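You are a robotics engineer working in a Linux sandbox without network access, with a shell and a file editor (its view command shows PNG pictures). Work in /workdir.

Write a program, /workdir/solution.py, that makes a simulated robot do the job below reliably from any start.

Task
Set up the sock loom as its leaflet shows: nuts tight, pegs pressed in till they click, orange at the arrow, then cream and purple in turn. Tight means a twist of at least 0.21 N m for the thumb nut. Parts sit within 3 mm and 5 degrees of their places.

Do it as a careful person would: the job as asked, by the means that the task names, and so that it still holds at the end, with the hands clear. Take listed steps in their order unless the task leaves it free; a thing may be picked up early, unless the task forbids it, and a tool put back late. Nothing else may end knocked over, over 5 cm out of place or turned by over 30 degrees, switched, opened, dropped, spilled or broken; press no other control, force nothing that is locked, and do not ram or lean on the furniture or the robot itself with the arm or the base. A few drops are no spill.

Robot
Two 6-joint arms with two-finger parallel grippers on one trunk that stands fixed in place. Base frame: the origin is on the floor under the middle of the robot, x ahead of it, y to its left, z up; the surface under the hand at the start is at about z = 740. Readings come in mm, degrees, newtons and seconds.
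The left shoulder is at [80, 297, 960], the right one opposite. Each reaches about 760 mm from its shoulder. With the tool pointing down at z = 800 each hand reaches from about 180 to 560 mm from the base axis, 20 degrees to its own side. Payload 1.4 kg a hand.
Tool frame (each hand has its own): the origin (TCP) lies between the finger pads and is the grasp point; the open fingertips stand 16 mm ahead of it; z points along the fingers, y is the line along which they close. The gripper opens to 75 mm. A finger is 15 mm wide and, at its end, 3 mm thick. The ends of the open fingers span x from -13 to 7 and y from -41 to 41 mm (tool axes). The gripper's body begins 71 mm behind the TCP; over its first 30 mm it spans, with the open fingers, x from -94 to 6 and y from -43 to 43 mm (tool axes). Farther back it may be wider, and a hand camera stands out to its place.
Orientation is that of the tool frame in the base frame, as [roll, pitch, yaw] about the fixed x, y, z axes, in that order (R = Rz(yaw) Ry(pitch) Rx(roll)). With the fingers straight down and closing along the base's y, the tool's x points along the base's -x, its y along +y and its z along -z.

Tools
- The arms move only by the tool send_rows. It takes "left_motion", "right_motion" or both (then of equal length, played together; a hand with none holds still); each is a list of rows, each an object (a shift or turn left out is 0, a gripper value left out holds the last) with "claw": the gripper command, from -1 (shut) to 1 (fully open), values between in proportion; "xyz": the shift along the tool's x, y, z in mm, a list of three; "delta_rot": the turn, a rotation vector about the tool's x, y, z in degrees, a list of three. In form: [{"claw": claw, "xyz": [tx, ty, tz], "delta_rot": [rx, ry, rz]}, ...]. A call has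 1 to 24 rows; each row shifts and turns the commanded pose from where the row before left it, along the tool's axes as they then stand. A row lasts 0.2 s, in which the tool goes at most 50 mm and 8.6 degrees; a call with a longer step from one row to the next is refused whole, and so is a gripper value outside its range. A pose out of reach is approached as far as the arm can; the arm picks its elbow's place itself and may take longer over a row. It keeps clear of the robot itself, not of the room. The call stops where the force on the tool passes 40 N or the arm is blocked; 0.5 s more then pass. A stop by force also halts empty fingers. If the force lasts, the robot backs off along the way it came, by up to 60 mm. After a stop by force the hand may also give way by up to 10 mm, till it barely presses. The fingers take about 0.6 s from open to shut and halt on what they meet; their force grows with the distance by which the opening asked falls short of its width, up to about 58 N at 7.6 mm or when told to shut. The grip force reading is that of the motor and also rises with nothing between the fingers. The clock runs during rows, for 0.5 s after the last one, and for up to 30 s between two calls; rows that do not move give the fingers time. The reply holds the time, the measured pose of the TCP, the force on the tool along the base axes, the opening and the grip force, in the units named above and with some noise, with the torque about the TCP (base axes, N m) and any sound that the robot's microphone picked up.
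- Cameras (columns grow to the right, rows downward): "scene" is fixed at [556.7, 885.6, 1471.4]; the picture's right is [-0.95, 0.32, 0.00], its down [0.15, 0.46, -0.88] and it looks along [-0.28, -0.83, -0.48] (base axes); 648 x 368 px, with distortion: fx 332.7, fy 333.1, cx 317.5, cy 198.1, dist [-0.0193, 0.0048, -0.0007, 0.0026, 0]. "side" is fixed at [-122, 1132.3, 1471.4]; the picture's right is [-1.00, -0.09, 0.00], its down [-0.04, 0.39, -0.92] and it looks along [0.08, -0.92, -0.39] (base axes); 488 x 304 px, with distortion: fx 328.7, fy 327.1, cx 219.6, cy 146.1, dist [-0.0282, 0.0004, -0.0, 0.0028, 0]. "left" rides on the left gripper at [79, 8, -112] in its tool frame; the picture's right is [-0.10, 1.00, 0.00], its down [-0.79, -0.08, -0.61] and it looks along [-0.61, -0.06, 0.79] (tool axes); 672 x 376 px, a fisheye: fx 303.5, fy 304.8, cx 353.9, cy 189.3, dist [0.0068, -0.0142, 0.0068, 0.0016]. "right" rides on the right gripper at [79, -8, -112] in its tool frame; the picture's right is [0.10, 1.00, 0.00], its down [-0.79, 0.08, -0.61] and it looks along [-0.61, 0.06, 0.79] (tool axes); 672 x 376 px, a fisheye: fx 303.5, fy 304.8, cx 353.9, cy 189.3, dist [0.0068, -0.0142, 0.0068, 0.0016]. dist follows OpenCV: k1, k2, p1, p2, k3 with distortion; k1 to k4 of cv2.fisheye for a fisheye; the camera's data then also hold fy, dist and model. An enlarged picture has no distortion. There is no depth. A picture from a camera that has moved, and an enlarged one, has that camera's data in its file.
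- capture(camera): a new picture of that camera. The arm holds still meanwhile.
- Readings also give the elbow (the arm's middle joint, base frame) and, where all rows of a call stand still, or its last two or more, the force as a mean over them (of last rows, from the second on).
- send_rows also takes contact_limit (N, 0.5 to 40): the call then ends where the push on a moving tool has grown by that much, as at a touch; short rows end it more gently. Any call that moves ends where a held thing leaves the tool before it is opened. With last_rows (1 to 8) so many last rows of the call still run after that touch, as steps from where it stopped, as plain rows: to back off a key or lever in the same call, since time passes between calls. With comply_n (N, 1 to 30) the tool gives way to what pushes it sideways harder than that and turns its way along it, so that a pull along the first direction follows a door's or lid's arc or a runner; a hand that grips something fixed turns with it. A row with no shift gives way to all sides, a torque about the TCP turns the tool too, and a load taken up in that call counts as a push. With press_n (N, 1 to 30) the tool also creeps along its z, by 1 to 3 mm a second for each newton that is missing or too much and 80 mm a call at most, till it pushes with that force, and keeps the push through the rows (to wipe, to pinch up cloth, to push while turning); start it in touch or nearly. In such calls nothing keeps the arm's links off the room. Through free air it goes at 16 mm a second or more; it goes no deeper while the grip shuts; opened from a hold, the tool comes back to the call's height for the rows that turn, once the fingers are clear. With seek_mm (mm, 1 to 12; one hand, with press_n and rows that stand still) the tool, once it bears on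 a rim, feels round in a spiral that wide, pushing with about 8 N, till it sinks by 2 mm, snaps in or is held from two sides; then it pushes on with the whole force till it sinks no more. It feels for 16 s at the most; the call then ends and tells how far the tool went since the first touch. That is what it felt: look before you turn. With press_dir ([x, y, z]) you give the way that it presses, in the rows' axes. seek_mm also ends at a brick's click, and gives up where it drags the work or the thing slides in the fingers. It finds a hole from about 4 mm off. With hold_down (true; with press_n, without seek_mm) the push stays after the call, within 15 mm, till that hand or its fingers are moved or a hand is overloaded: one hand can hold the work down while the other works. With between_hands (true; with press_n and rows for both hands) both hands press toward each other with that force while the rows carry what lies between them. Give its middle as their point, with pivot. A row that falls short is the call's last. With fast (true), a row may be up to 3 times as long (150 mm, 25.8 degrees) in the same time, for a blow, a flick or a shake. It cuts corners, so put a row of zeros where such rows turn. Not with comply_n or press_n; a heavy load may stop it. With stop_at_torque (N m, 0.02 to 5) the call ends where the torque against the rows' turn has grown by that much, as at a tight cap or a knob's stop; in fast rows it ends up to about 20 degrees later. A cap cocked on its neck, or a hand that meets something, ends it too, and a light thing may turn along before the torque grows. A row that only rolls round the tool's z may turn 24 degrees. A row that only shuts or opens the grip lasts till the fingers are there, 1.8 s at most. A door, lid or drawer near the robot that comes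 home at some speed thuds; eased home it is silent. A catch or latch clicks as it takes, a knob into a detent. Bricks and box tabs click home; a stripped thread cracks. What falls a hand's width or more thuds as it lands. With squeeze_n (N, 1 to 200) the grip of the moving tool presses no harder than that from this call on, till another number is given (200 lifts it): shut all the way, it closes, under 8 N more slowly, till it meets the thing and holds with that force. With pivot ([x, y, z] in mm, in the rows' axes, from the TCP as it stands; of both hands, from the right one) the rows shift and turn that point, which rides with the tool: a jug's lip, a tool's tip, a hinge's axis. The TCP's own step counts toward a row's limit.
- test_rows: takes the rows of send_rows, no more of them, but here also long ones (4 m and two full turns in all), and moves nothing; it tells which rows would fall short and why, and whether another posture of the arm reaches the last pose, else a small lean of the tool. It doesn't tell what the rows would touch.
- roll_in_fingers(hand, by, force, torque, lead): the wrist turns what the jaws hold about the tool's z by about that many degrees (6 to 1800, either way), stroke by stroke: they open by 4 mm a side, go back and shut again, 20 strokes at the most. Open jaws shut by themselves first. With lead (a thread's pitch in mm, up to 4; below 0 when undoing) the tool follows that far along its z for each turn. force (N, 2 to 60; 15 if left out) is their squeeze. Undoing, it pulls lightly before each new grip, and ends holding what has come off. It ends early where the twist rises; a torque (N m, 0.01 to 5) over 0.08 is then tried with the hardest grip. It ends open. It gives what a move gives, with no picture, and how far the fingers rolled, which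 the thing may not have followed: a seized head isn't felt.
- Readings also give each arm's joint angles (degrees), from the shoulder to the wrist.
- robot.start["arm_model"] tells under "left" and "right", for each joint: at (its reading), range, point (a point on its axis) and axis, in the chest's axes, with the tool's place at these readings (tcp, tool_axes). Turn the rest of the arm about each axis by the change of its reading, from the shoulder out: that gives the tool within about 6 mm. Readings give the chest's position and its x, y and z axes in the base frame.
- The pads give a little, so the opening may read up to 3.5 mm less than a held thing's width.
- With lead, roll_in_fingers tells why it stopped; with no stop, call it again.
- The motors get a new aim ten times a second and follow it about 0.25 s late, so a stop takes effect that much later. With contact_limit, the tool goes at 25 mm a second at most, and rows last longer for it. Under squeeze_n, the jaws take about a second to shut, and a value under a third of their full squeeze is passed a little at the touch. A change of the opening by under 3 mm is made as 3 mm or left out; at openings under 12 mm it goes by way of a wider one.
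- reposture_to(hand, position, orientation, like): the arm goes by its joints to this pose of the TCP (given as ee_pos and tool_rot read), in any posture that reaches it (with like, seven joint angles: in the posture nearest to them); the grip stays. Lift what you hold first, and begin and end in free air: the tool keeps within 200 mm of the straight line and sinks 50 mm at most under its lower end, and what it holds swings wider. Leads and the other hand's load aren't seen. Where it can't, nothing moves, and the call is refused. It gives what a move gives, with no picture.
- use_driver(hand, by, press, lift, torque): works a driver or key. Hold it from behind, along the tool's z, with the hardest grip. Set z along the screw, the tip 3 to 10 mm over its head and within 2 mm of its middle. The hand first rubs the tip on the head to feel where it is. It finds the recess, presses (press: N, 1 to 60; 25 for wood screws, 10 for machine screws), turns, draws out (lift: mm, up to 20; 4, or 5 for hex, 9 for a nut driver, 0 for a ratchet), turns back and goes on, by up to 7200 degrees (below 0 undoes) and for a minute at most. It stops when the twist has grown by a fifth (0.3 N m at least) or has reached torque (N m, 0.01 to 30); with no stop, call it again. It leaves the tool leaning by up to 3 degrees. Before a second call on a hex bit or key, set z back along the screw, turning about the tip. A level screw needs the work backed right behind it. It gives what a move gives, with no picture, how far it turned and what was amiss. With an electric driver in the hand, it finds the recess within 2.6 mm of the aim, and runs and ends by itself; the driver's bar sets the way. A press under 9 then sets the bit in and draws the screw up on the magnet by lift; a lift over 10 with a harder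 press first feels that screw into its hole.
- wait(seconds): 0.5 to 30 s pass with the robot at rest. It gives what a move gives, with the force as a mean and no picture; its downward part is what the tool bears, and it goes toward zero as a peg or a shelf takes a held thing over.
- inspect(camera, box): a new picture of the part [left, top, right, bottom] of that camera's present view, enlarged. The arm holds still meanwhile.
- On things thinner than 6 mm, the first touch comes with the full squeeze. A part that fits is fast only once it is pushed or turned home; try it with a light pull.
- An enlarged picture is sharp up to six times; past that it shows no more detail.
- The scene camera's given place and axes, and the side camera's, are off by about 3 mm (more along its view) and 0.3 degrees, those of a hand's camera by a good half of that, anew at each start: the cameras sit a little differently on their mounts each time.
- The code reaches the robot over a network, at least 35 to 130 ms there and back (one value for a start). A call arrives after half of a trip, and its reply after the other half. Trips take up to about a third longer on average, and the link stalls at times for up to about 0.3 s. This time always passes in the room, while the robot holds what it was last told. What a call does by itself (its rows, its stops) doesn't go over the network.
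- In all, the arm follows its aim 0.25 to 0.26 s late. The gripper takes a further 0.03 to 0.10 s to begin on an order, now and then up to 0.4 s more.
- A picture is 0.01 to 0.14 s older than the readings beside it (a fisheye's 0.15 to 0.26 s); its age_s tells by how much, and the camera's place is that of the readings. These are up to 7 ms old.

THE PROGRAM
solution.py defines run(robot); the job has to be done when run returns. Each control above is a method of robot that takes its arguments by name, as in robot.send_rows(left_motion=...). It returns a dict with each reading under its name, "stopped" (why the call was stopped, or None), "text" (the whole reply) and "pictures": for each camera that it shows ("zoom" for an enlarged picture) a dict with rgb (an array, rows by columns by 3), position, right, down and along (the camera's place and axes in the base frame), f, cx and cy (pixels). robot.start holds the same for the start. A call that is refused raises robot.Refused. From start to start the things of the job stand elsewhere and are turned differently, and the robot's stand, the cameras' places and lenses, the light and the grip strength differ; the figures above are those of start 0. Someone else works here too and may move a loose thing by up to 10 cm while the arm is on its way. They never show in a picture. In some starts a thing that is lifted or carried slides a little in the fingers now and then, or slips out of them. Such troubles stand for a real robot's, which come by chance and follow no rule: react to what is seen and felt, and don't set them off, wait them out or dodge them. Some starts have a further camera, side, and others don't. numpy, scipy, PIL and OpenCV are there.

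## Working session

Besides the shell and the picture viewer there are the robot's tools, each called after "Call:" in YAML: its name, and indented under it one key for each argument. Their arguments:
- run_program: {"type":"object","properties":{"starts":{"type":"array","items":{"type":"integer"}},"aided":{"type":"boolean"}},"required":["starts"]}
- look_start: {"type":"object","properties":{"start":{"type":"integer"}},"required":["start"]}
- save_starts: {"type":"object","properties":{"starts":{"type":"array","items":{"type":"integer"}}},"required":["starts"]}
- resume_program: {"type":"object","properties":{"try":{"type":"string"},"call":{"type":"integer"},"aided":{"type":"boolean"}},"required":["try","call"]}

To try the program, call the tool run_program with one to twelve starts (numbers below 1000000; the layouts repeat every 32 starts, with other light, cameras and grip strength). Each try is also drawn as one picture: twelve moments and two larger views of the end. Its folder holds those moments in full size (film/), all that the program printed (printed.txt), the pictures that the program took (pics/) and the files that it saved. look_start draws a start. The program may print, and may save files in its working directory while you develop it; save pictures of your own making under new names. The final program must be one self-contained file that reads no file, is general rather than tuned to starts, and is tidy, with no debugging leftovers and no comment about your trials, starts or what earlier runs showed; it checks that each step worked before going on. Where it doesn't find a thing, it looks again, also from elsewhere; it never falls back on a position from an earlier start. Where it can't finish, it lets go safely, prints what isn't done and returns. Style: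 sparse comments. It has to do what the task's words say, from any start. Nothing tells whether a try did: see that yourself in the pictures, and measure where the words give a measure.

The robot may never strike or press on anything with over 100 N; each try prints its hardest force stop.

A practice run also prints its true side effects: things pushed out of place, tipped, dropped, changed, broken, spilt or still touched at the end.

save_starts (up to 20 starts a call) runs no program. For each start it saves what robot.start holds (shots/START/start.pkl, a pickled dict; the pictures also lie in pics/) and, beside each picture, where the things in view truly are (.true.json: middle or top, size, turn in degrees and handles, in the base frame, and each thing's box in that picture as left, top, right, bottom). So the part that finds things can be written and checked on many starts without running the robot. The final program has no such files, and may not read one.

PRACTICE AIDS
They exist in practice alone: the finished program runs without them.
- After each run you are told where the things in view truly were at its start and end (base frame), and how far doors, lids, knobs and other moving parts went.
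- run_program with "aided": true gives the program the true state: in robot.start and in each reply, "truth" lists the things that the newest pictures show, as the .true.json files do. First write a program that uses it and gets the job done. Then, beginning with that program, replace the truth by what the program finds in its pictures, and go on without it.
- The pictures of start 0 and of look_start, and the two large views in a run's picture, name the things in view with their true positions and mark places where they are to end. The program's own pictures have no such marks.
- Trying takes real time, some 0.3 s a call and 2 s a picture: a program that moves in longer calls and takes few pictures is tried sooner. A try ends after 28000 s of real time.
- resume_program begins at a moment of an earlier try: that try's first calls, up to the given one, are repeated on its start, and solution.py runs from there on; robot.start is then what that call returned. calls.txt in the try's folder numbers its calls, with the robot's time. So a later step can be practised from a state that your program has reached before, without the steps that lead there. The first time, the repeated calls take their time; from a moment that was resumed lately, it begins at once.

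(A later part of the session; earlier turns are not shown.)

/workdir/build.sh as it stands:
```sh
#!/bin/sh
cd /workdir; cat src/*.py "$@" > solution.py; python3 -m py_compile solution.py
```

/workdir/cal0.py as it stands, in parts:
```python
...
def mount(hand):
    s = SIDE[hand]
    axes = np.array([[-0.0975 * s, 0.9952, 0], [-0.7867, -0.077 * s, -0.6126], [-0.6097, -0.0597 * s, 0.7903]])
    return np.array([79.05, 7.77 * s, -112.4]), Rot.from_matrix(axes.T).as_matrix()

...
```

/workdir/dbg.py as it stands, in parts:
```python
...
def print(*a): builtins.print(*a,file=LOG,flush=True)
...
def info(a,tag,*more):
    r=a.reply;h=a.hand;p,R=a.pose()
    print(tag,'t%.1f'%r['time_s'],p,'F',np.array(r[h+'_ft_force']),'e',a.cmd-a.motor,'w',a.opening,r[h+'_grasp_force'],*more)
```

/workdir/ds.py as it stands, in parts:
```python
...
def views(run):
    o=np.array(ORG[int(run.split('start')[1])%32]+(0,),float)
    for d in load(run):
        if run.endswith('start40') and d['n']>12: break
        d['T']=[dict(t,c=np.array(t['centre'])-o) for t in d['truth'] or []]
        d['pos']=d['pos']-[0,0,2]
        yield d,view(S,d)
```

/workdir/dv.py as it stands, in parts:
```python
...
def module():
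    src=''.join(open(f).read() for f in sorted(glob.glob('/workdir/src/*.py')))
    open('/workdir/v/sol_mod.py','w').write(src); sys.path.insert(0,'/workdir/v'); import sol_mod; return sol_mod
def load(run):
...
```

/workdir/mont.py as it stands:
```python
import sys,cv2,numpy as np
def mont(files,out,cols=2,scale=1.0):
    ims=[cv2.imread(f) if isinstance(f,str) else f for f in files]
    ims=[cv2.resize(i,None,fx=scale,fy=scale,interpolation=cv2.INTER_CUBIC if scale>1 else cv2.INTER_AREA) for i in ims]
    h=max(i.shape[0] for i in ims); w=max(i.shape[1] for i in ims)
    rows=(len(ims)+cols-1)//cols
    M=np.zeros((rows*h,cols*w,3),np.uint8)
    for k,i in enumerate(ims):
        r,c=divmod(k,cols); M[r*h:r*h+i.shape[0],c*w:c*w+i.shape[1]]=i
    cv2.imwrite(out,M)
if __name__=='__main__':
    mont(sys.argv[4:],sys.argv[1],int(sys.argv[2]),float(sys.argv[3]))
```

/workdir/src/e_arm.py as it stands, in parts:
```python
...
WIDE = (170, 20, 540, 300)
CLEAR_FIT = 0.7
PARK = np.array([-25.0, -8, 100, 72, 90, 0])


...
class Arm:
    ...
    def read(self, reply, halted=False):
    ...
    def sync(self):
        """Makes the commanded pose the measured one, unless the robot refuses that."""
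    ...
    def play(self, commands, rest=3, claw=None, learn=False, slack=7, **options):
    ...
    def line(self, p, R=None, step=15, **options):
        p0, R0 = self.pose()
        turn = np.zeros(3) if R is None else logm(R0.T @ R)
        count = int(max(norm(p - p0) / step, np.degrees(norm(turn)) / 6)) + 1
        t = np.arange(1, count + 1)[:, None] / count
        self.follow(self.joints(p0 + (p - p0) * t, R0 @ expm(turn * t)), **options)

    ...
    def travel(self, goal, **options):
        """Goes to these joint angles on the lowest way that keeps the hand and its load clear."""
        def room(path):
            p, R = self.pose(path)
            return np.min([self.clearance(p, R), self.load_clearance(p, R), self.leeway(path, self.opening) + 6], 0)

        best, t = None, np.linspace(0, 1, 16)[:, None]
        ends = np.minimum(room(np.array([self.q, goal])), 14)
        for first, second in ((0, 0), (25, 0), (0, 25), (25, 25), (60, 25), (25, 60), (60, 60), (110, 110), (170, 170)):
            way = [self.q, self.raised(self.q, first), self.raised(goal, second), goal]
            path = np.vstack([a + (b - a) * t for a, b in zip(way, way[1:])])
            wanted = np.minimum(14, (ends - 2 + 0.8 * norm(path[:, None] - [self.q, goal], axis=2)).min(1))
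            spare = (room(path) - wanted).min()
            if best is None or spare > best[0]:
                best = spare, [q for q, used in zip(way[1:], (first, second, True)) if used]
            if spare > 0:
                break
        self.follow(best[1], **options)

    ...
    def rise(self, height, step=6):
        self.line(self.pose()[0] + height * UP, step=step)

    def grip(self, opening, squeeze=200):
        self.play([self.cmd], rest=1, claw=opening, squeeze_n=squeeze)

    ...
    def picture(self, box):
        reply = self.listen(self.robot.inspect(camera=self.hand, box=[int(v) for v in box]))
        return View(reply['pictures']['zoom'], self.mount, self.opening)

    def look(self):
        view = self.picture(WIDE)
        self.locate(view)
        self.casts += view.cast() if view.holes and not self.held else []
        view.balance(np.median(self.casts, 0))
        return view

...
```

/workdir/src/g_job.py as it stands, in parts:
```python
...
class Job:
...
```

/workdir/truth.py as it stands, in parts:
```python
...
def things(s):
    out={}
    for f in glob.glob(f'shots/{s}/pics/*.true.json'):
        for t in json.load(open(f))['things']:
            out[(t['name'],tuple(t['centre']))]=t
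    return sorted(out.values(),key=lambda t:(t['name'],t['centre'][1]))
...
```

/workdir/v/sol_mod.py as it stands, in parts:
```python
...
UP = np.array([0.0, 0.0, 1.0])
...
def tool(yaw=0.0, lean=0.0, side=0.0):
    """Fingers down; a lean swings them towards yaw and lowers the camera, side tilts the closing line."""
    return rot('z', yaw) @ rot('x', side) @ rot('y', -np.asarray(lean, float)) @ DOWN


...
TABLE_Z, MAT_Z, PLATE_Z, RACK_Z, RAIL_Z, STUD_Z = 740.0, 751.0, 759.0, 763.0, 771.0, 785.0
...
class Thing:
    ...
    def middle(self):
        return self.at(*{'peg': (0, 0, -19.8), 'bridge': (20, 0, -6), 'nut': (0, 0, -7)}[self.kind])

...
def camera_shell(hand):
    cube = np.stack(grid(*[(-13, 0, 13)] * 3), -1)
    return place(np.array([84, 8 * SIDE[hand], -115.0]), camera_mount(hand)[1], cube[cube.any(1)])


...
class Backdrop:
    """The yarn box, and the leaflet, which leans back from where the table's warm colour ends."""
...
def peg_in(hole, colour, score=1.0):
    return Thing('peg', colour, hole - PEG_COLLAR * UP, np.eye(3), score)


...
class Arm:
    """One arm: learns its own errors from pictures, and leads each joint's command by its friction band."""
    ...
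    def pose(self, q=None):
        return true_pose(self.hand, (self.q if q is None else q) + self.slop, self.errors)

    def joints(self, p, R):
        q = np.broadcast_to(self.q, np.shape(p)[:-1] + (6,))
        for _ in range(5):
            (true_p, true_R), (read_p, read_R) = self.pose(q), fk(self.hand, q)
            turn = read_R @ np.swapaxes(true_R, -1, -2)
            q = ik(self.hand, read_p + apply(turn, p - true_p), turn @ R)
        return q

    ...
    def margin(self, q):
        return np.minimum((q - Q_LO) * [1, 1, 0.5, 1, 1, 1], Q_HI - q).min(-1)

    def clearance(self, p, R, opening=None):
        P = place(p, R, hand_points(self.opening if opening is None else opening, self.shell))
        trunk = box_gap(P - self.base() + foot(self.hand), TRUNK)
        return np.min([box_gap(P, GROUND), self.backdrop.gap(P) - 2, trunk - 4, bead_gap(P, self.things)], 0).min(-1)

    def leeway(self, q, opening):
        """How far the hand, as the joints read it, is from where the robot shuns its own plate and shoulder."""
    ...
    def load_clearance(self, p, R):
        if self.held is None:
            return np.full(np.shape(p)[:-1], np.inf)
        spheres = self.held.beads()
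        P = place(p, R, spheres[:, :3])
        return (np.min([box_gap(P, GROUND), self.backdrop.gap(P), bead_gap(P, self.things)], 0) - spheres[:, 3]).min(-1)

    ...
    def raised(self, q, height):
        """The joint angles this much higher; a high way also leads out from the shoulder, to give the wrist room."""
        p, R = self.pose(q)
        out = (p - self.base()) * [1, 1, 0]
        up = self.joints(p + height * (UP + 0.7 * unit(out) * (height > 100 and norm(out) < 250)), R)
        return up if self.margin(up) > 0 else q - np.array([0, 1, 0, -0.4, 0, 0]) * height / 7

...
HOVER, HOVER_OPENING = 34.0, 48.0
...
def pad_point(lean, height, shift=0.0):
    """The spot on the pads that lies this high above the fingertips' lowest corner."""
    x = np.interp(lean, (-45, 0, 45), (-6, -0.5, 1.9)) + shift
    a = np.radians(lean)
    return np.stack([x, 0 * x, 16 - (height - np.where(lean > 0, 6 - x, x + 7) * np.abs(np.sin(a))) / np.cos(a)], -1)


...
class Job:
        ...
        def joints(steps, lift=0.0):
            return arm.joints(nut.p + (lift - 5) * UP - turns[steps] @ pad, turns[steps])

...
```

View /workdir/runs/041_start1031/film.png

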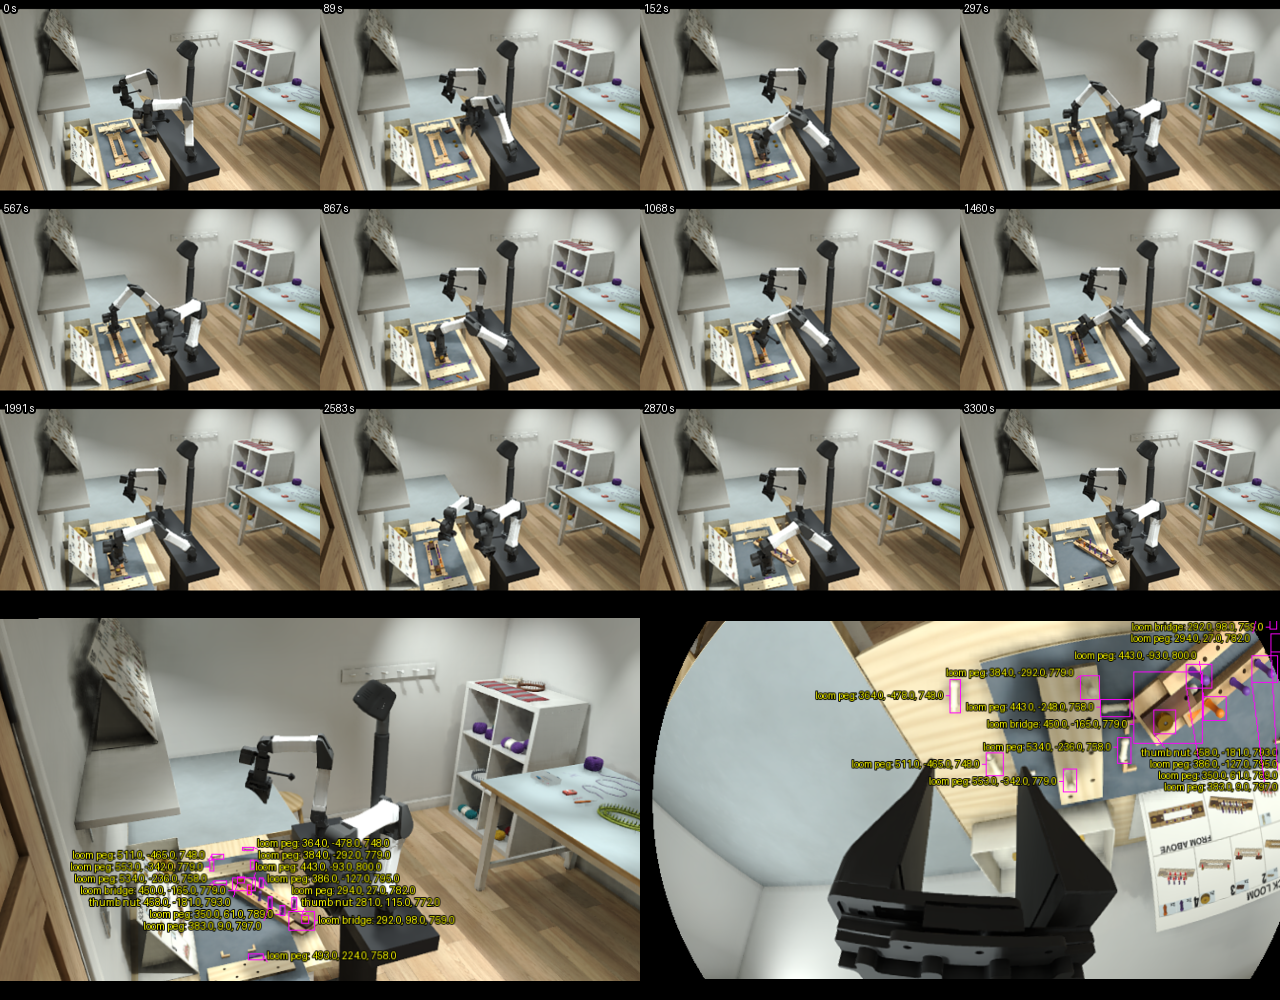

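```bash
cd /workdir && grep -n "t14[6-9]\|t15[0-3]" runs/041_start1031/log.txt | cut -c1-250; sed -n '/t1391/,/t1553/p' runs/041_start1031/log.txt | cut -c1-220; awk '{print}' runs/041_start1031/calls.txt | sed -n '1,3p'; grep -n "" runs/041_start1031/calls.txt | awk -F'[ ,]+' '{print}' | sed -n '780,850p' | cut -c1-200; cat dv.py
```

```text
112:      ! t1475 heard: snap
114:t1482 CARRY left purple [126.6 288.8 757.9] h-88 e-1 s0.83 yaw 2 lean 40 side -1 open 67 w 51 cost 1.8 d0.7  v89
116:   recover t1491 [ 79.4 168.2 821.2] w 66.7 v89 
117:   confirm purple [ 85.4   3.6 760.2] h-82 e13 s0.48 False t1521
118:t1521 CARRY left purple [  4.1 350.  757.1] h178 e3 s0.83 yaw 88 lean 10 side -3 open 67 w 51 cost 5.4 d0.7  v95
120:   recover t1535 [  4.6 350.2 800.6] w 67.0 v96 
t1391 PICK left purple [  2.4 394.8 758.3] h-179 e-2 s0.81 yaw 1 lean 3 side -0 open 27 w 13 cost 17.4 d0.7 head v80
   got w 13.3 p [-0.3 -0.6 10.8] b 95.0 side -0.0 
   swipe to 45.0 from 95
      wall [ 10.5 266.7 806. ] yaw -90 lean 55 side 0 gain -50 n 12
      measure 0.93 p [ 0.9 -0.3 10.2] b 38.3 side 6.1 v82
      measure 0.94 p [ 1.  -0.  10.3] b 37.8 side 5.9 v84
      measure 0.87 p [ 1.  -0.4 10.3] b 38.2 side 7.1 v85
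   enter [-32.9 -29.9] yaw -49 q2 57 [0. 0.] seen [ 3.4  2.2 -1.1] miss
      measure 0.95 p [ 0.9 -0.  10.2] b 38.3 side 6.8 v87
      measure 0.83 p [ 1.  -0.5 10.2] b 37.8 side 7.6 v88
   enter [-33.  -29.9] yaw -49 q2 58 [-0.9 -1.1] seen [ 2.6 -0.3 -2.9] IN
      ! t1475 heard: snap
   press F 16 depth 10.6 SNAP ()
t1482 CARRY left purple [126.6 288.8 757.9] h-88 e-1 s0.83 yaw 2 lean 40 side -1 open 67 w 51 cost 1.8 d0.7  v89
Trouble: the arm fell short of its aim
   recover t1491 [ 79.4 168.2 821.2] w 66.7 v89 
   confirm purple [ 85.4   3.6 760.2] h-82 e13 s0.48 False t1521
t1521 CARRY left purple [  4.1 350.  757.1] h178 e3 s0.83 yaw 88 lean 10 side -3 open 67 w 51 cost 5.4 d0.7  v95
Trouble: the purple peg is not where it was
   recover t1535 [  4.6 350.2 800.6] w 67.0 v96 
t1553 PICK left purple [-45.3 326.3 769.7] h179 e-1 s0.46 yaw -1 lean 9 side -0 open 27 w 13 cost 21.2 d0.7 head v100
1 0.8 s reposture_to
2 1.6 s reposture_to
3 3.8 s send_rows
780:780 1426.0 s send_rows
781:781 1427.2 s send_rows
782:782 1428.4 s send_rows
783:783 1430.2 s send_rows
784:784 1431.2 s send_rows
785:785 1433.6 s send_rows
786:786 1433.7 s inspect
787:787 1438.8 s send_rows
788:788 1438.9 s inspect
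789:789 1439.1 s inspect
790:790 1440.5 s send_rows
791:791 1442.4 s send_rows
792:792 1443.6 s send_rows
793:793 1444.8 s send_rows
794:794 1446.2 s send_rows
795:795 1447.5 s send_rows
796:796 1449.3 s send_rows
797:797 1452.5 s send_rows
798:798 1452.6 s inspect
799:799 1455.0 s send_rows
800:800 1456.5 s send_rows
801:801 1456.6 s inspect
802:802 1456.8 s inspect
803:803 1458.0 s send_rows
804:804 1459.8 s send_rows
805:805 1461.0 s send_rows
806:806 1462.2 s send_rows
807:807 1463.4 s send_rows
808:808 1464.6 s send_rows
809:809 1466.6 s send_rows
810:810 1469.8 s send_rows
811:811 1469.9 s inspect
812:812 1471.2 s send_rows
813:813 1472.6 s send_rows
814:814 1474.0 s send_rows
815:815 1475.4 s send_rows
816:816 1477.0 s send_rows
817:817 1478.6 s send_rows
818:818 1479.8 s send_rows
819:819 1482.2 s send_rows
820:820 1485.5 s reposture_to
821:821 1486.7 s send_rows
822:822 1489.7 s send_rows
823:823 1490.7 s reposture_to
824:824 1491.5 s reposture_to
825:825 1492.5 s send_rows
826:826 1494.9 s send_rows
827:827 1495.7 s reposture_to
828:828 1500.8 s send_rows
829:829 1500.8 s inspect
830:830 1504.3 s send_rows
831:831 1504.4 s inspect
832:832 1508.5 s send_rows
833:833 1508.6 s inspect
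834:834 1513.8 s send_rows
835:835 1513.9 s inspect
836:836 1517.2 s send_rows
837:837 1517.3 s inspect
838:838 1520.9 s send_rows
839:839 1521.0 s inspect
840:840 1526.3 s reposture_to
841:841 1531.8 s send_rows
842:842 1534.6 s send_rows
843:843 1534.7 s inspect
844:844 1536.5 s reposture_to
845:845 1537.5 s send_rows
846:846 1539.9 s send_rows
847:847 1540.7 s reposture_to
848:848 1542.7 s send_rows
849:849 1542.8 s inspect
850:850 1545.6 s send_rows
import sys,pickle,glob,cv2,numpy as np
from mont import mont
import importlib.util
def module():
    src=''.join(open(f).read() for f in sorted(glob.glob('/workdir/src/*.py')))
    open('/workdir/v/sol_mod.py','w').write(src); sys.path.insert(0,'/workdir/v'); import sol_mod; return sol_mod
def load(run):
    V=[];f=open(f'/workdir/runs/{run}/views.pkl','rb')
    while True:
        try: V.append(pickle.load(f))
        except EOFError: break
    F=sorted(glob.glob(f'/workdir/runs/{run}/pics/*zoom*.png'),key=lambda s:int(s.split('/')[-1].split('_')[0]))
    W={d['n']:d for d in V}; V=[]
    for n,name in enumerate(F): V.append(dict(W[n] if n in W else V[-1],file=name,n=n))
    try:
        f=open(f'/workdir/runs/{run}/extra.pkl','rb')
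        while True:
            n,T=pickle.load(f); V[n].setdefault('extra',[]).extend(T)
    except (EOFError,FileNotFoundError): pass
    try:
        f=open(f'/workdir/runs/{run}/after.pkl','rb')
        while True:
            n,T=pickle.load(f); V[n]['things']=T
    except (EOFError,FileNotFoundError): pass
    for d in V:
        if d.get('held'):
            k,c,p,R,s=d['held'];P,Q=d['tool'];d['things']=d['things']+[(k,c,P+Q@p,Q@R,s)]
    return V
def view(S,d):
    d=dict(d);d['rgb']=cv2.imread(d['file'])[...,::-1]
    v=S.View(d,d.get('mount') or S.camera_mount(d['hand']),d['opening']);v.pos,v.axes=d['pos'],d['axes'];v.raw=d['rgb'][...,::-1].copy();return v
def draw(S,v,im,things,col=(0,255,0)):
    for k,c,p,R,s in things:
        for part in S.SHAPES[k]:
            uv=v.project(S.place(p,R,part))
            if np.abs(uv).max()<3000: cv2.polylines(im,[cv2.convexHull((uv*8).astype(np.int32))],True,col,1,cv2.LINE_AA,3)
if __name__=='__main__':
    S=module();V=load(sys.argv[1]);ims=[]
    for i in sys.argv[4:]:
        d=V[int(i.rstrip('te'))];v=view(S,d);im=v.raw
        if i.endswith('t'): draw(S,v,im,d['things']+d.get('extra',[]))
        if i.endswith('e'): draw(S,v,im,d.get('extra',[]))
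        if d.get('mask'): im[v.free<.5]//=2
        im=im[::-1,::-1].copy();cv2.putText(im,'%s %s'%(i,d['tag']),(10,30),0,1,(0,0,255),2);ims.append(im)
    mont(ims,'/workdir/v/a.png',int(sys.argv[2]),float(sys.argv[3]))
```

```bash
cd /workdir && python3 dv.py 041_start1031 3 0.5 80t 81t 83t 86t 88t 89t 90t 91t 92t && python3 - <<'EOF'
import dv,numpy as np
np.set_printoptions(precision=1,suppress=True,linewidth=200)
V=dv.load('041_start1031')
for d in V[78:100]:
    print(d['n'],d['tag'],d['hand'],'t',d['t'],'holes',d['holes'],d['tool'][0],'jump',d['tool'][0]-d['before'][0],'orig',d['errors'][24:30],'q',d['q'])
EOF
```

```text
78 fit_peg left t 1366.4 holes -1 [-37.6  31.  849.9] jump [0. 0. 0.] orig [-2.9 -6.2 -1.4 -0.  -1.1  0. ] q [47.3 51.9 62.1 34.5 94.9  1.5]
79 enter left t 1380.2 holes 7 [-36.2  31.7 824.6] jump [ 0.5 -0.9  1.4] orig [-2.8 -6.5 -1.5 -0.  -1.  -0. ] q [47.  52.9 66.6 28.5 94.4  1.2]
80 take left t 1396.9 holes 3 [ 24.6 402.1 803. ] jump [-1.1  1.7 -0.3] orig [-3.5 -6.4 -1.7 -0.  -1.   0. ] q [ 3.  57.6 59.3 60.5 87.7  8.6]
81 swipe left t 1415.8 holes 0 [ 10.5 224.9 809.4] jump [-0.1 -0.5  0.1] orig [-3.5 -6.4 -1.7 -0.  -1.   0. ] q [ 12.1  47.5  86.5  29.3  34.6 -65.5]
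82 swipe left t 1433.6 holes -1 [ 10.2 261.8 830.7] jump [0. 0. 0.] orig [-3.5 -6.4 -1.7 -0.  -1.   0. ] q [  7.3  45.7  84.3  40.1  33.  -73.1]
83 fit_peg left t 1438.8 holes 7 [-38.9 -30.4 847. ] jump [-0.7 -0.4 -0.5] orig [-3.9 -6.5 -1.8 -0.  -1.1  0. ] q [47.1 58.5 53.  30.3 80.8  5.7]
84 fit_peg left t 1438.8 holes -1 [-38.9 -30.4 847. ] jump [0. 0. 0.] orig [-3.9 -6.5 -1.8 -0.  -1.1  0. ] q [47.1 58.5 53.  30.3 80.8  5.7]
85 enter left t 1452.5 holes 6 [-32.8 -26.1 824.3] jump [1.6 0.7 0.5] orig [-3.7 -6.6 -2.  -0.1 -1.1  0.1] q [46.7 59.3 57.1 24.9 81.   5.7]
86 fit_peg left t 1456.5 holes 6 [-36.7 -23.3 835.3] jump [-1.5 -0.9 -1. ] orig [-3.8 -6.8 -2.1 -0.1 -1.1  0. ] q [46.2 58.4 55.6 28.4 79.5  5.8]
87 fit_peg left t 1456.5 holes -1 [-36.7 -23.3 835.3] jump [0. 0. 0.] orig [-3.8 -6.8 -2.1 -0.1 -1.1  0. ] q [46.2 58.4 55.6 28.4 79.5  5.8]
88 enter left t 1469.8 holes 6 [-35.  -26.7 822.4] jump [1.9 1.2 0.8] orig [-3.6 -6.6 -2.1 -0.1 -1.1  0.1] q [46.7 59.2 57.8 24.3 80.2  6.1]
89 recover left t 1500.8 holes 0 [ 75.4 262.  911. ] jump [0.2 0.3 0.1] orig [-3.4 -6.3 -2.1 -0.1 -1.1  0.1] q [  27.1   59.6   35.4   80.7  102.  -104.9]
90 recover left t 1504.3 holes 0 [  7.5 181.7 908.9] jump [-0.1  0.2 -0.1] orig [-3.4 -6.2 -2.2 -0.1 -1.1  0.1] q [ 39.2  55.3  43.7  80.  102.8 -92.9]
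91 recover left t 1508.5 holes 0 [ 75.4 343.9 906. ] jump [ 0.5 -0.6  0.1] orig [-3.1 -6.1 -1.8 -0.1 -1.1  0.1] q [  18.4   46.6   60.7   66.6  101.8 -113.3]
92 confirm left t 1513.8 holes 0 [-20.3  13.9 876.9] jump [-0.3 -0.  -0.2] orig [-3.2 -6.1 -1.9 -0.1 -1.1  0.1] q [ 54.5  55.2  57.1  40.5 107.  -78.2]
93 confirm left t 1517.2 holes 5 [-108.3  -17.8  922.7] jump [-45.1 -29.7   0.3] orig [-59.9 -46.   -2.   -0.1  -1.1   1.7] q [ 60.6  51.3  56.3  48.5 117.8 -71. ]
94 confirm left t 1520.9 holes 4 [ 14.3  25.  853.8] jump [-0.7 -1.4 -0.1] orig [-60.  -46.4  -2.1  -0.1  -1.1   1.6] q [ 45.3  63.8  46.5  40.3 103.2 -86.5]
95 take left t 1534.6 holes 0 [  4.6 350.2 800.6] jump [-0.2  0.4  0. ] orig [-59.9 -46.3  -2.1  -0.1  -1.1   1.6] q [ 4.4 56.1 62.1 60.2 97.7 95.1]
96 recover left t 1542.7 holes 0 [ -0.8 396.  911. ] jump [-0.1 -0.2 -0.1] orig [-60.  -46.4  -2.1  -0.1  -1.1   1.6] q [-9.3 49.  54.9 75.6 72.7 98.7]
97 recover left t 1545.6 holes 0 [-65.  316.1 905.4] jump [1.  0.2 0.4] orig [-59.6 -46.2  -1.9  -0.1  -1.1   1.6] q [-0.3 36.8 77.4 67.5 71.9 91.7]
98 recover left t 1549.0 holes 0 [ 35.7 311.3 905.5] jump [-1.   1.6 -1.1] orig [-59.8 -45.9  -2.1  -0.1  -1.1   1.6] q [  2.2  40.9  72.5  48.4  76.6 109.1]
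99 recover left t 1552.8 holes 0 [ 49.3 473.7 903.2] jump [-0.8 -0.7 -0.4] orig [-60.3 -46.2  -1.8  -0.1  -1.1   1.6] q [-18.3  64.5  30.6  80.6  65.  105.7]
```

View /workdir/v/a.png

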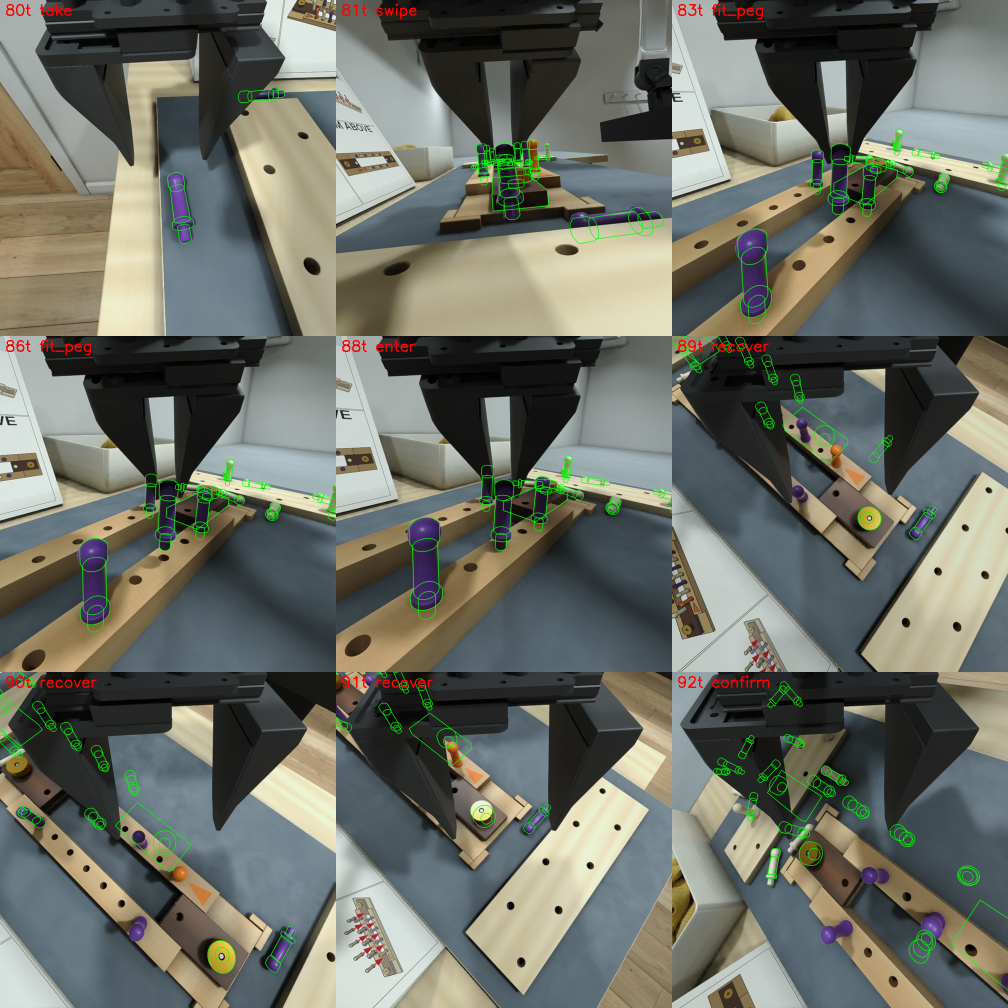

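```bash
cd /workdir && cat t37.py | head -50; ls runs/041_start1031; sed -n '1,12p' runs/041_start1031/printed.txt
```

```text
# stalls: which part of the hand is nearest to something?
import dv,numpy as np,glob,re,pickle
S=dv.module()
from sol_mod import *
np.set_printoptions(precision=1,suppress=True,linewidth=170)
def exact(P,things):
    g=np.minimum(box_gap(P,GROUND),bead_gap(P,[t for t in things if t.kind=='peg' and t.colour]))
    for t in things:
        L=(P-t.p)@t.R
        if t.kind=='nut': d=np.c_[norm(L[:,:2],axis=1)-13.85,L[:,2]]
        elif t.kind=='bridge': d=np.c_[np.abs(L[:,0]-20)-46,np.abs(L[:,1])-21.5,L[:,2]]
        else: continue
        g=np.minimum(g,norm(d.clip(0),axis=1)+d.max(1).clip(None,0))
    return g
cube=np.stack(grid(*[np.linspace(-11,11,7)]*3),-1)
for f in sorted(glob.glob('runs/03[346]_*/log.txt')):
    run=f.split('/')[1]; V=None; L=open(f).read().split('\n')
    for i,l in enumerate(L):
        if 'do not get down' not in l: continue
        m=re.search(r'\[(.*)\] w ([\d.]+) v(\d+)',L[i+1]); p=np.array(m.group(1).split(),float); n=int(m.group(3))-1
        if run=='036_start25' and n>200: continue
        V=V or dv.load(run); d=V[n]; R=d['tool'][1]; s=SIDE[d['hand']]
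        things=[Thing(k,c,P,Q,sc) for k,c,P,Q,sc in d['things']]
        c=np.array([84,8*s,-115.]); w=float(m.group(2)); H=hand_points(w)
        gs=[exact(place(p,R,X),things).min() for X in (H[:2*len(FINGER)],H[2*len(FINGER):-20],c+cube@camera_mount(d['hand'])[1].T,c+cube,H[-20:])]
        print(run[:3],run[9:],n,'holes',d['holes'],'finger %.1f housing %.1f | diamond %.1f aligned %.1f box %.1f'%tuple(gs),L[i-1][5:110].split('open')[0])
after.pkl
calls.txt
film
film.png
log.txt
pics
printed.txt
solution.py
views.pkl
```

```bash
cd /workdir && cat > t48.py <<'EOF'
# replay the travel of 1031 at t1486
import dv,numpy as np
S=dv.module()
from sol_mod import *
np.set_printoptions(precision=1,suppress=True,linewidth=170)
V=dv.load('041_start1031'); d=V[88]
a=Arm.__new__(Arm); a.hand='left'; a.errors=d['errors']; a.slop=np.zeros(6); a.q=d['q']; a.opening=66.7; a.held=None
a.backdrop=Backdrop(); a.backdrop.foot=185; a.shell=camera_shell('left'); a.mount=d['mount']
T=[Thing(k,c,p,R,s) for k,c,p,R,s in d['things'][:-1]]+[peg_in(np.array([-33,-30,RAIL_Z]),'purple')]
a.things=T
for t in T: print(t.kind,t.colour,t.middle())
p,R=a.pose(); a.q=a.joints(p+(HOVER-7)*UP,R); print('start',a.pose()[0],a.q)
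Rg=tool(2,40,-1); pg=np.array([126.6,288.8,757.9])-Rg@pad_point(40,6)+HOVER*UP
goal=a.joints(pg,Rg); print('goal',pg,goal)
def room(path):
    p,R=a.pose(path); return np.min([a.clearance(p,R),a.load_clearance(p,R),a.leeway(path,a.opening)+6],0)
ends=np.minimum(room(np.array([a.q,goal])),14); print('ends',ends)
for first,second in ((0,0),(25,0),(0,25),(25,25),(60,25),(25,60),(60,60),(110,110),(170,170)):
    out=[]
    for n in (16,200):
        t=np.linspace(0,1,n)[:,None]
        way=[a.q,a.raised(a.q,first),a.raised(goal,second),goal]
        path=np.vstack([x+(y-x)*t for x,y in zip(way,way[1:])])
        wanted=np.minimum(14,(ends-2+0.8*norm(path[:,None]-[a.q,goal],axis=2)).min(1))
        r=room(path); k=(r-wanted).argmin(); out.append(((r-wanted)[k],r[k],a.pose(path[k])[0]))
    print(first,second,'%.1f %.1f'%out[0][:2],out[0][2],'| fine %.1f %.1f'%out[1][:2],out[1][2], a.pose(way[1])[0],a.pose(way[2])[0])
t=np.linspace(0,1,16)[:,None]
P,R=a.pose(a.q+(goal-a.q)*t); print(np.c_[P,room(a.q+(goal-a.q)*t)])
EOF
python3 t48.py
```

```text
peg cream [  25. -320.  779.]
peg cream [  52.2 -384.6  757.8]
peg cream [  60.9 -231.4  758. ]
peg purple [126.6 288.8 757.9]
peg purple [-48.6 243.6 758. ]
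bridge brown [  0. 153. 765.]
peg cream [-145. -275.  779.]
peg cream [ -22.3 -352.4  758. ]
peg cream [-144.2 -354.7  757.7]
peg cream [ -77.  -228.4  757.9]
bridge brown [   0. -153.  765.]
nut brass [   0. -173.  779.]
nut brass [  0. 173. 779.]
peg orange [-33.  90. 787.]
peg cream [  -6.9 -244.6  757.6]
peg purple [ 33.1 -89.8 787. ]
peg purple [-33. -90. 787.]
peg purple [ 32.9  90.1 787. ]
peg purple [-33.  30. 787.]
peg purple [-33. -30. 787.]
start [-35.9 -27.3 849.4] [46.6 57.6 54.6 29.1 80.1  6.1]
goal [120.2 288.8 802. ] [16.3 51.8 77.5 12.5 98.7 18.3]
ends [14. 14.]
0 0 2.8 16.8 [ 64.8 108.4 825.9] | fine 2.6 16.6 [ 66.5 111.8 825.4] [-35.9 -27.3 849.4] [120.2 288.8 802. ]
25 0 11.7 25.7 [117.4 265.4 806.3] | fine 9.4 22.8 [118.9 276.4 804.3] [-35.9 -27.3 874.4] [120.2 288.8 802. ]
0 25 8.0 22.0 [ -2.9   8.6 846. ] | fine 6.4 20.4 [-10.7  -0.5 846.8] [-35.9 -27.3 849.4] [120.2 288.8 827. ]
25 25 11.8 23.8 [120.2 288.8 802. ] | fine 11.8 23.8 [120.2 288.8 802. ] [-35.9 -27.3 874.4] [120.2 288.8 827. ]
60 25 11.8 23.8 [120.2 288.8 802. ] | fine 11.8 23.8 [120.2 288.8 802. ] [-35.9 -27.3 909.4] [120.2 288.8 827. ]
25 60 11.8 23.8 [120.2 288.8 802. ] | fine 11.8 23.8 [120.2 288.8 802. ] [-35.9 -27.3 874.4] [120.2 288.8 862. ]
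60 60 11.8 23.8 [120.2 288.8 802. ] | fine 11.8 23.8 [120.2 288.8 802. ] [-35.9 -27.3 909.4] [120.2 288.8 862. ]
110 110 11.8 23.8 [120.2 288.8 802. ] | fine 11.8 23.8 [120.2 288.8 802. ] [-46.1 -19.1 995.7] [120.2 288.8 912. ]
170 170 11.8 23.8 [120.2 288.8 802. ] | fine 11.8 23.8 [120.2 288.8 802. ] [ -62.3   -3.2 1070.8] [120.2 288.8 972. ]
[[-35.9 -27.3 849.4  30.9]
 [-18.8  -9.9 845.9  21.6]
 [ -2.6   8.3 842.4  18.8]
 [ 12.7  27.2 839.   32.4]
 [ 27.1  46.6 835.7  19. ]
 [ 40.6  66.7 832.4  21.4]
 [ 53.2  87.3 829.1  29. ]
 [ 64.8 108.4 825.9  16.8]
 [ 75.3 129.9 822.7  21.2]
 [ 84.9 151.8 819.6  36.8]
 [ 93.4 174.1 816.5  40. ]
 [100.9 196.6 813.5  40. ]
 [107.4 219.4 810.5  30.4]
 [112.7 242.4 807.6  25.6]
 [117.  265.5 804.8  24.2]
 [120.2 288.8 802.   23.8]]
```

```bash
cd /workdir && python3 - <<'EOF'
import dv,numpy as np
V=dv.load('041_start1031'); d=V[88]
T=[(k,c,p.round(2).tolist(),R.round(4).tolist()) for k,c,p,R,s in d['things'][:-1]]
open('x23.py','w').write('''
def run(robot):
    job=Job(robot); a=job.arms[0]; job.arm=a
    a.errors=np.array(%r); a.mount=(np.array(%r),a.mount[1]); a.cov=a.cov*1e-4
    job.backdrop.foot=185
    job.things[:]=[Thing(k,c,p,np.array(R)) for k,c,p,R in %r]+[peg_in(np.array([-33,-30,RAIL_Z]),'purple')]
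    print(robot.start['text'])
    info(a,'start',a.q); a.picture(WIDE)
    a.sync(); info(a,'synced',a.q); a.grip(67); info(a,'open',a.q); a.picture(WIDE)
    Rg=tool(2,40,-1); pg=np.array([126.6,288.8,757.9])-Rg@pad_point(40,6)+HOVER*UP
    goal=a.joints(pg,Rg)
    a.sync=lambda:None
    try: a.travel(goal)
    except Trouble as t: print('trouble',t)
    info(a,'end',a.q,goal); print(a.reply['text']); a.picture(WIDE); robot.capture(camera='left'); robot.inspect(camera='scene',box=[100,180,330,340])
'''%(d['errors'].round(4).tolist(),d['mount'][0].round(3).tolist(),T))
EOF
./build.sh dbg.py x23.py; grep -n "reposture" runs/041_start1031/calls.txt | head -0; awk 'NR>1 && $4=="reposture_to" && $2<1500 {printf "%.1f ", $2-p} {p=$2}' runs/041_start1031/calls.txt
```

```text
0.8 3.6 0.9 2.1 0.8 2.5 4.8 0.8 0.9 0.8 0.9 0.8 0.9 0.8 0.8 0.8 0.8 2.0 0.8 0.9 0.8 0.9 0.8 0.8 0.8 0.8 0.9 0.8 1.1 0.8 2.0 0.8 1.2 1.1 3.3 1.0 0.8 0.8 
```

Call:
resume_program:
  try: "041_start1031"
  call: 819

```text
start 1031: the program ran to its end; ended at 1488 s after 8 calls; force stops 0; side effects: none; picture: runs/042_start1031/film.png
truly, at the start (base frame, mm): loom bridge middle [320.0, 28.0, 757.0], turned 102.0 degrees; loom bridge middle [340.0, -340.0, 757.0], turned -160.0 degrees; thumb nut middle [346.0, -101.0, 758.0], turned 99.0 degrees; thumb nut middle [346.0, -164.0, 758.0], turned 15.0 degrees; loom peg middle [415.0, 240.0, 758.0], turned -140.0 degrees; loom peg middle [467.0, -492.0, 758.0], turned -84.0 degrees; loom peg middle [301.0, 114.0, 758.0], turned 149.0 degrees; loom peg middle [345.0, -415.0, 779.0], turned -90.0 degrees; loom peg middle [370.0, 266.0, 757.0], turned -179.0 degrees; loom peg middle [346.0, -494.0, 758.0], turned -105.0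 degrees; loom peg middle [442.0, 103.0, 758.0], turned 90.0 degrees; loom peg middle [413.0, -368.0, 758.0], turned -177.0 degrees; loom peg middle [499.0, 95.0, 758.0], turned 147.0 degrees; loom peg middle [482.0, -383.0, 758.0], turned -109.0 degrees; loom peg middle [492.0, 255.0, 758.0], turned -86.0 degrees; loom peg middle [515.0, -460.0, 779.0], turned -90.0 degrees
truly, at the end (base frame, mm): loom bridge middle [491.0, 15.0, 765.0], turned 90.0 degrees; loom bridge middle [491.0, -292.0, 765.0], turned -90.0 degrees; thumb nut middle [491.0, -312.0, 778.0], turned -155.0 degrees; thumb nut middle [491.0, 34.0, 778.0], turned 37.0 degrees; loom peg middle [458.0, -49.0, 787.0], turned 155.0 degrees; loom peg middle [467.0, -492.0, 758.0], turned -84.0 degrees; loom peg middle [524.0, -229.0, 787.0], turned 24.0 degrees; loom peg middle [345.0, -415.0, 779.0], turned -90.0 degrees; loom peg middle [574.0, -35.0, 759.0], turned 17.0 degrees; loom peg middle [346.0, -494.0, 758.0], turned -105.0 degrees; loom peg middle [442.0, 103.0, 758.0], turned 90.0 degrees; loom peg middle [413.0, -368.0, 758.0], turned -177.0 degrees; loom peg middle [458.0, -229.0, 787.0], turned 25.0 degrees; loom peg middle [482.0, -383.0, 758.0], turned -109.0 degrees; loom peg middle [457.0, -169.0, 787.0], turned 145.0 degrees; loom peg middle [515.0, -460.0, 779.0], turned -90.0 degrees
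```

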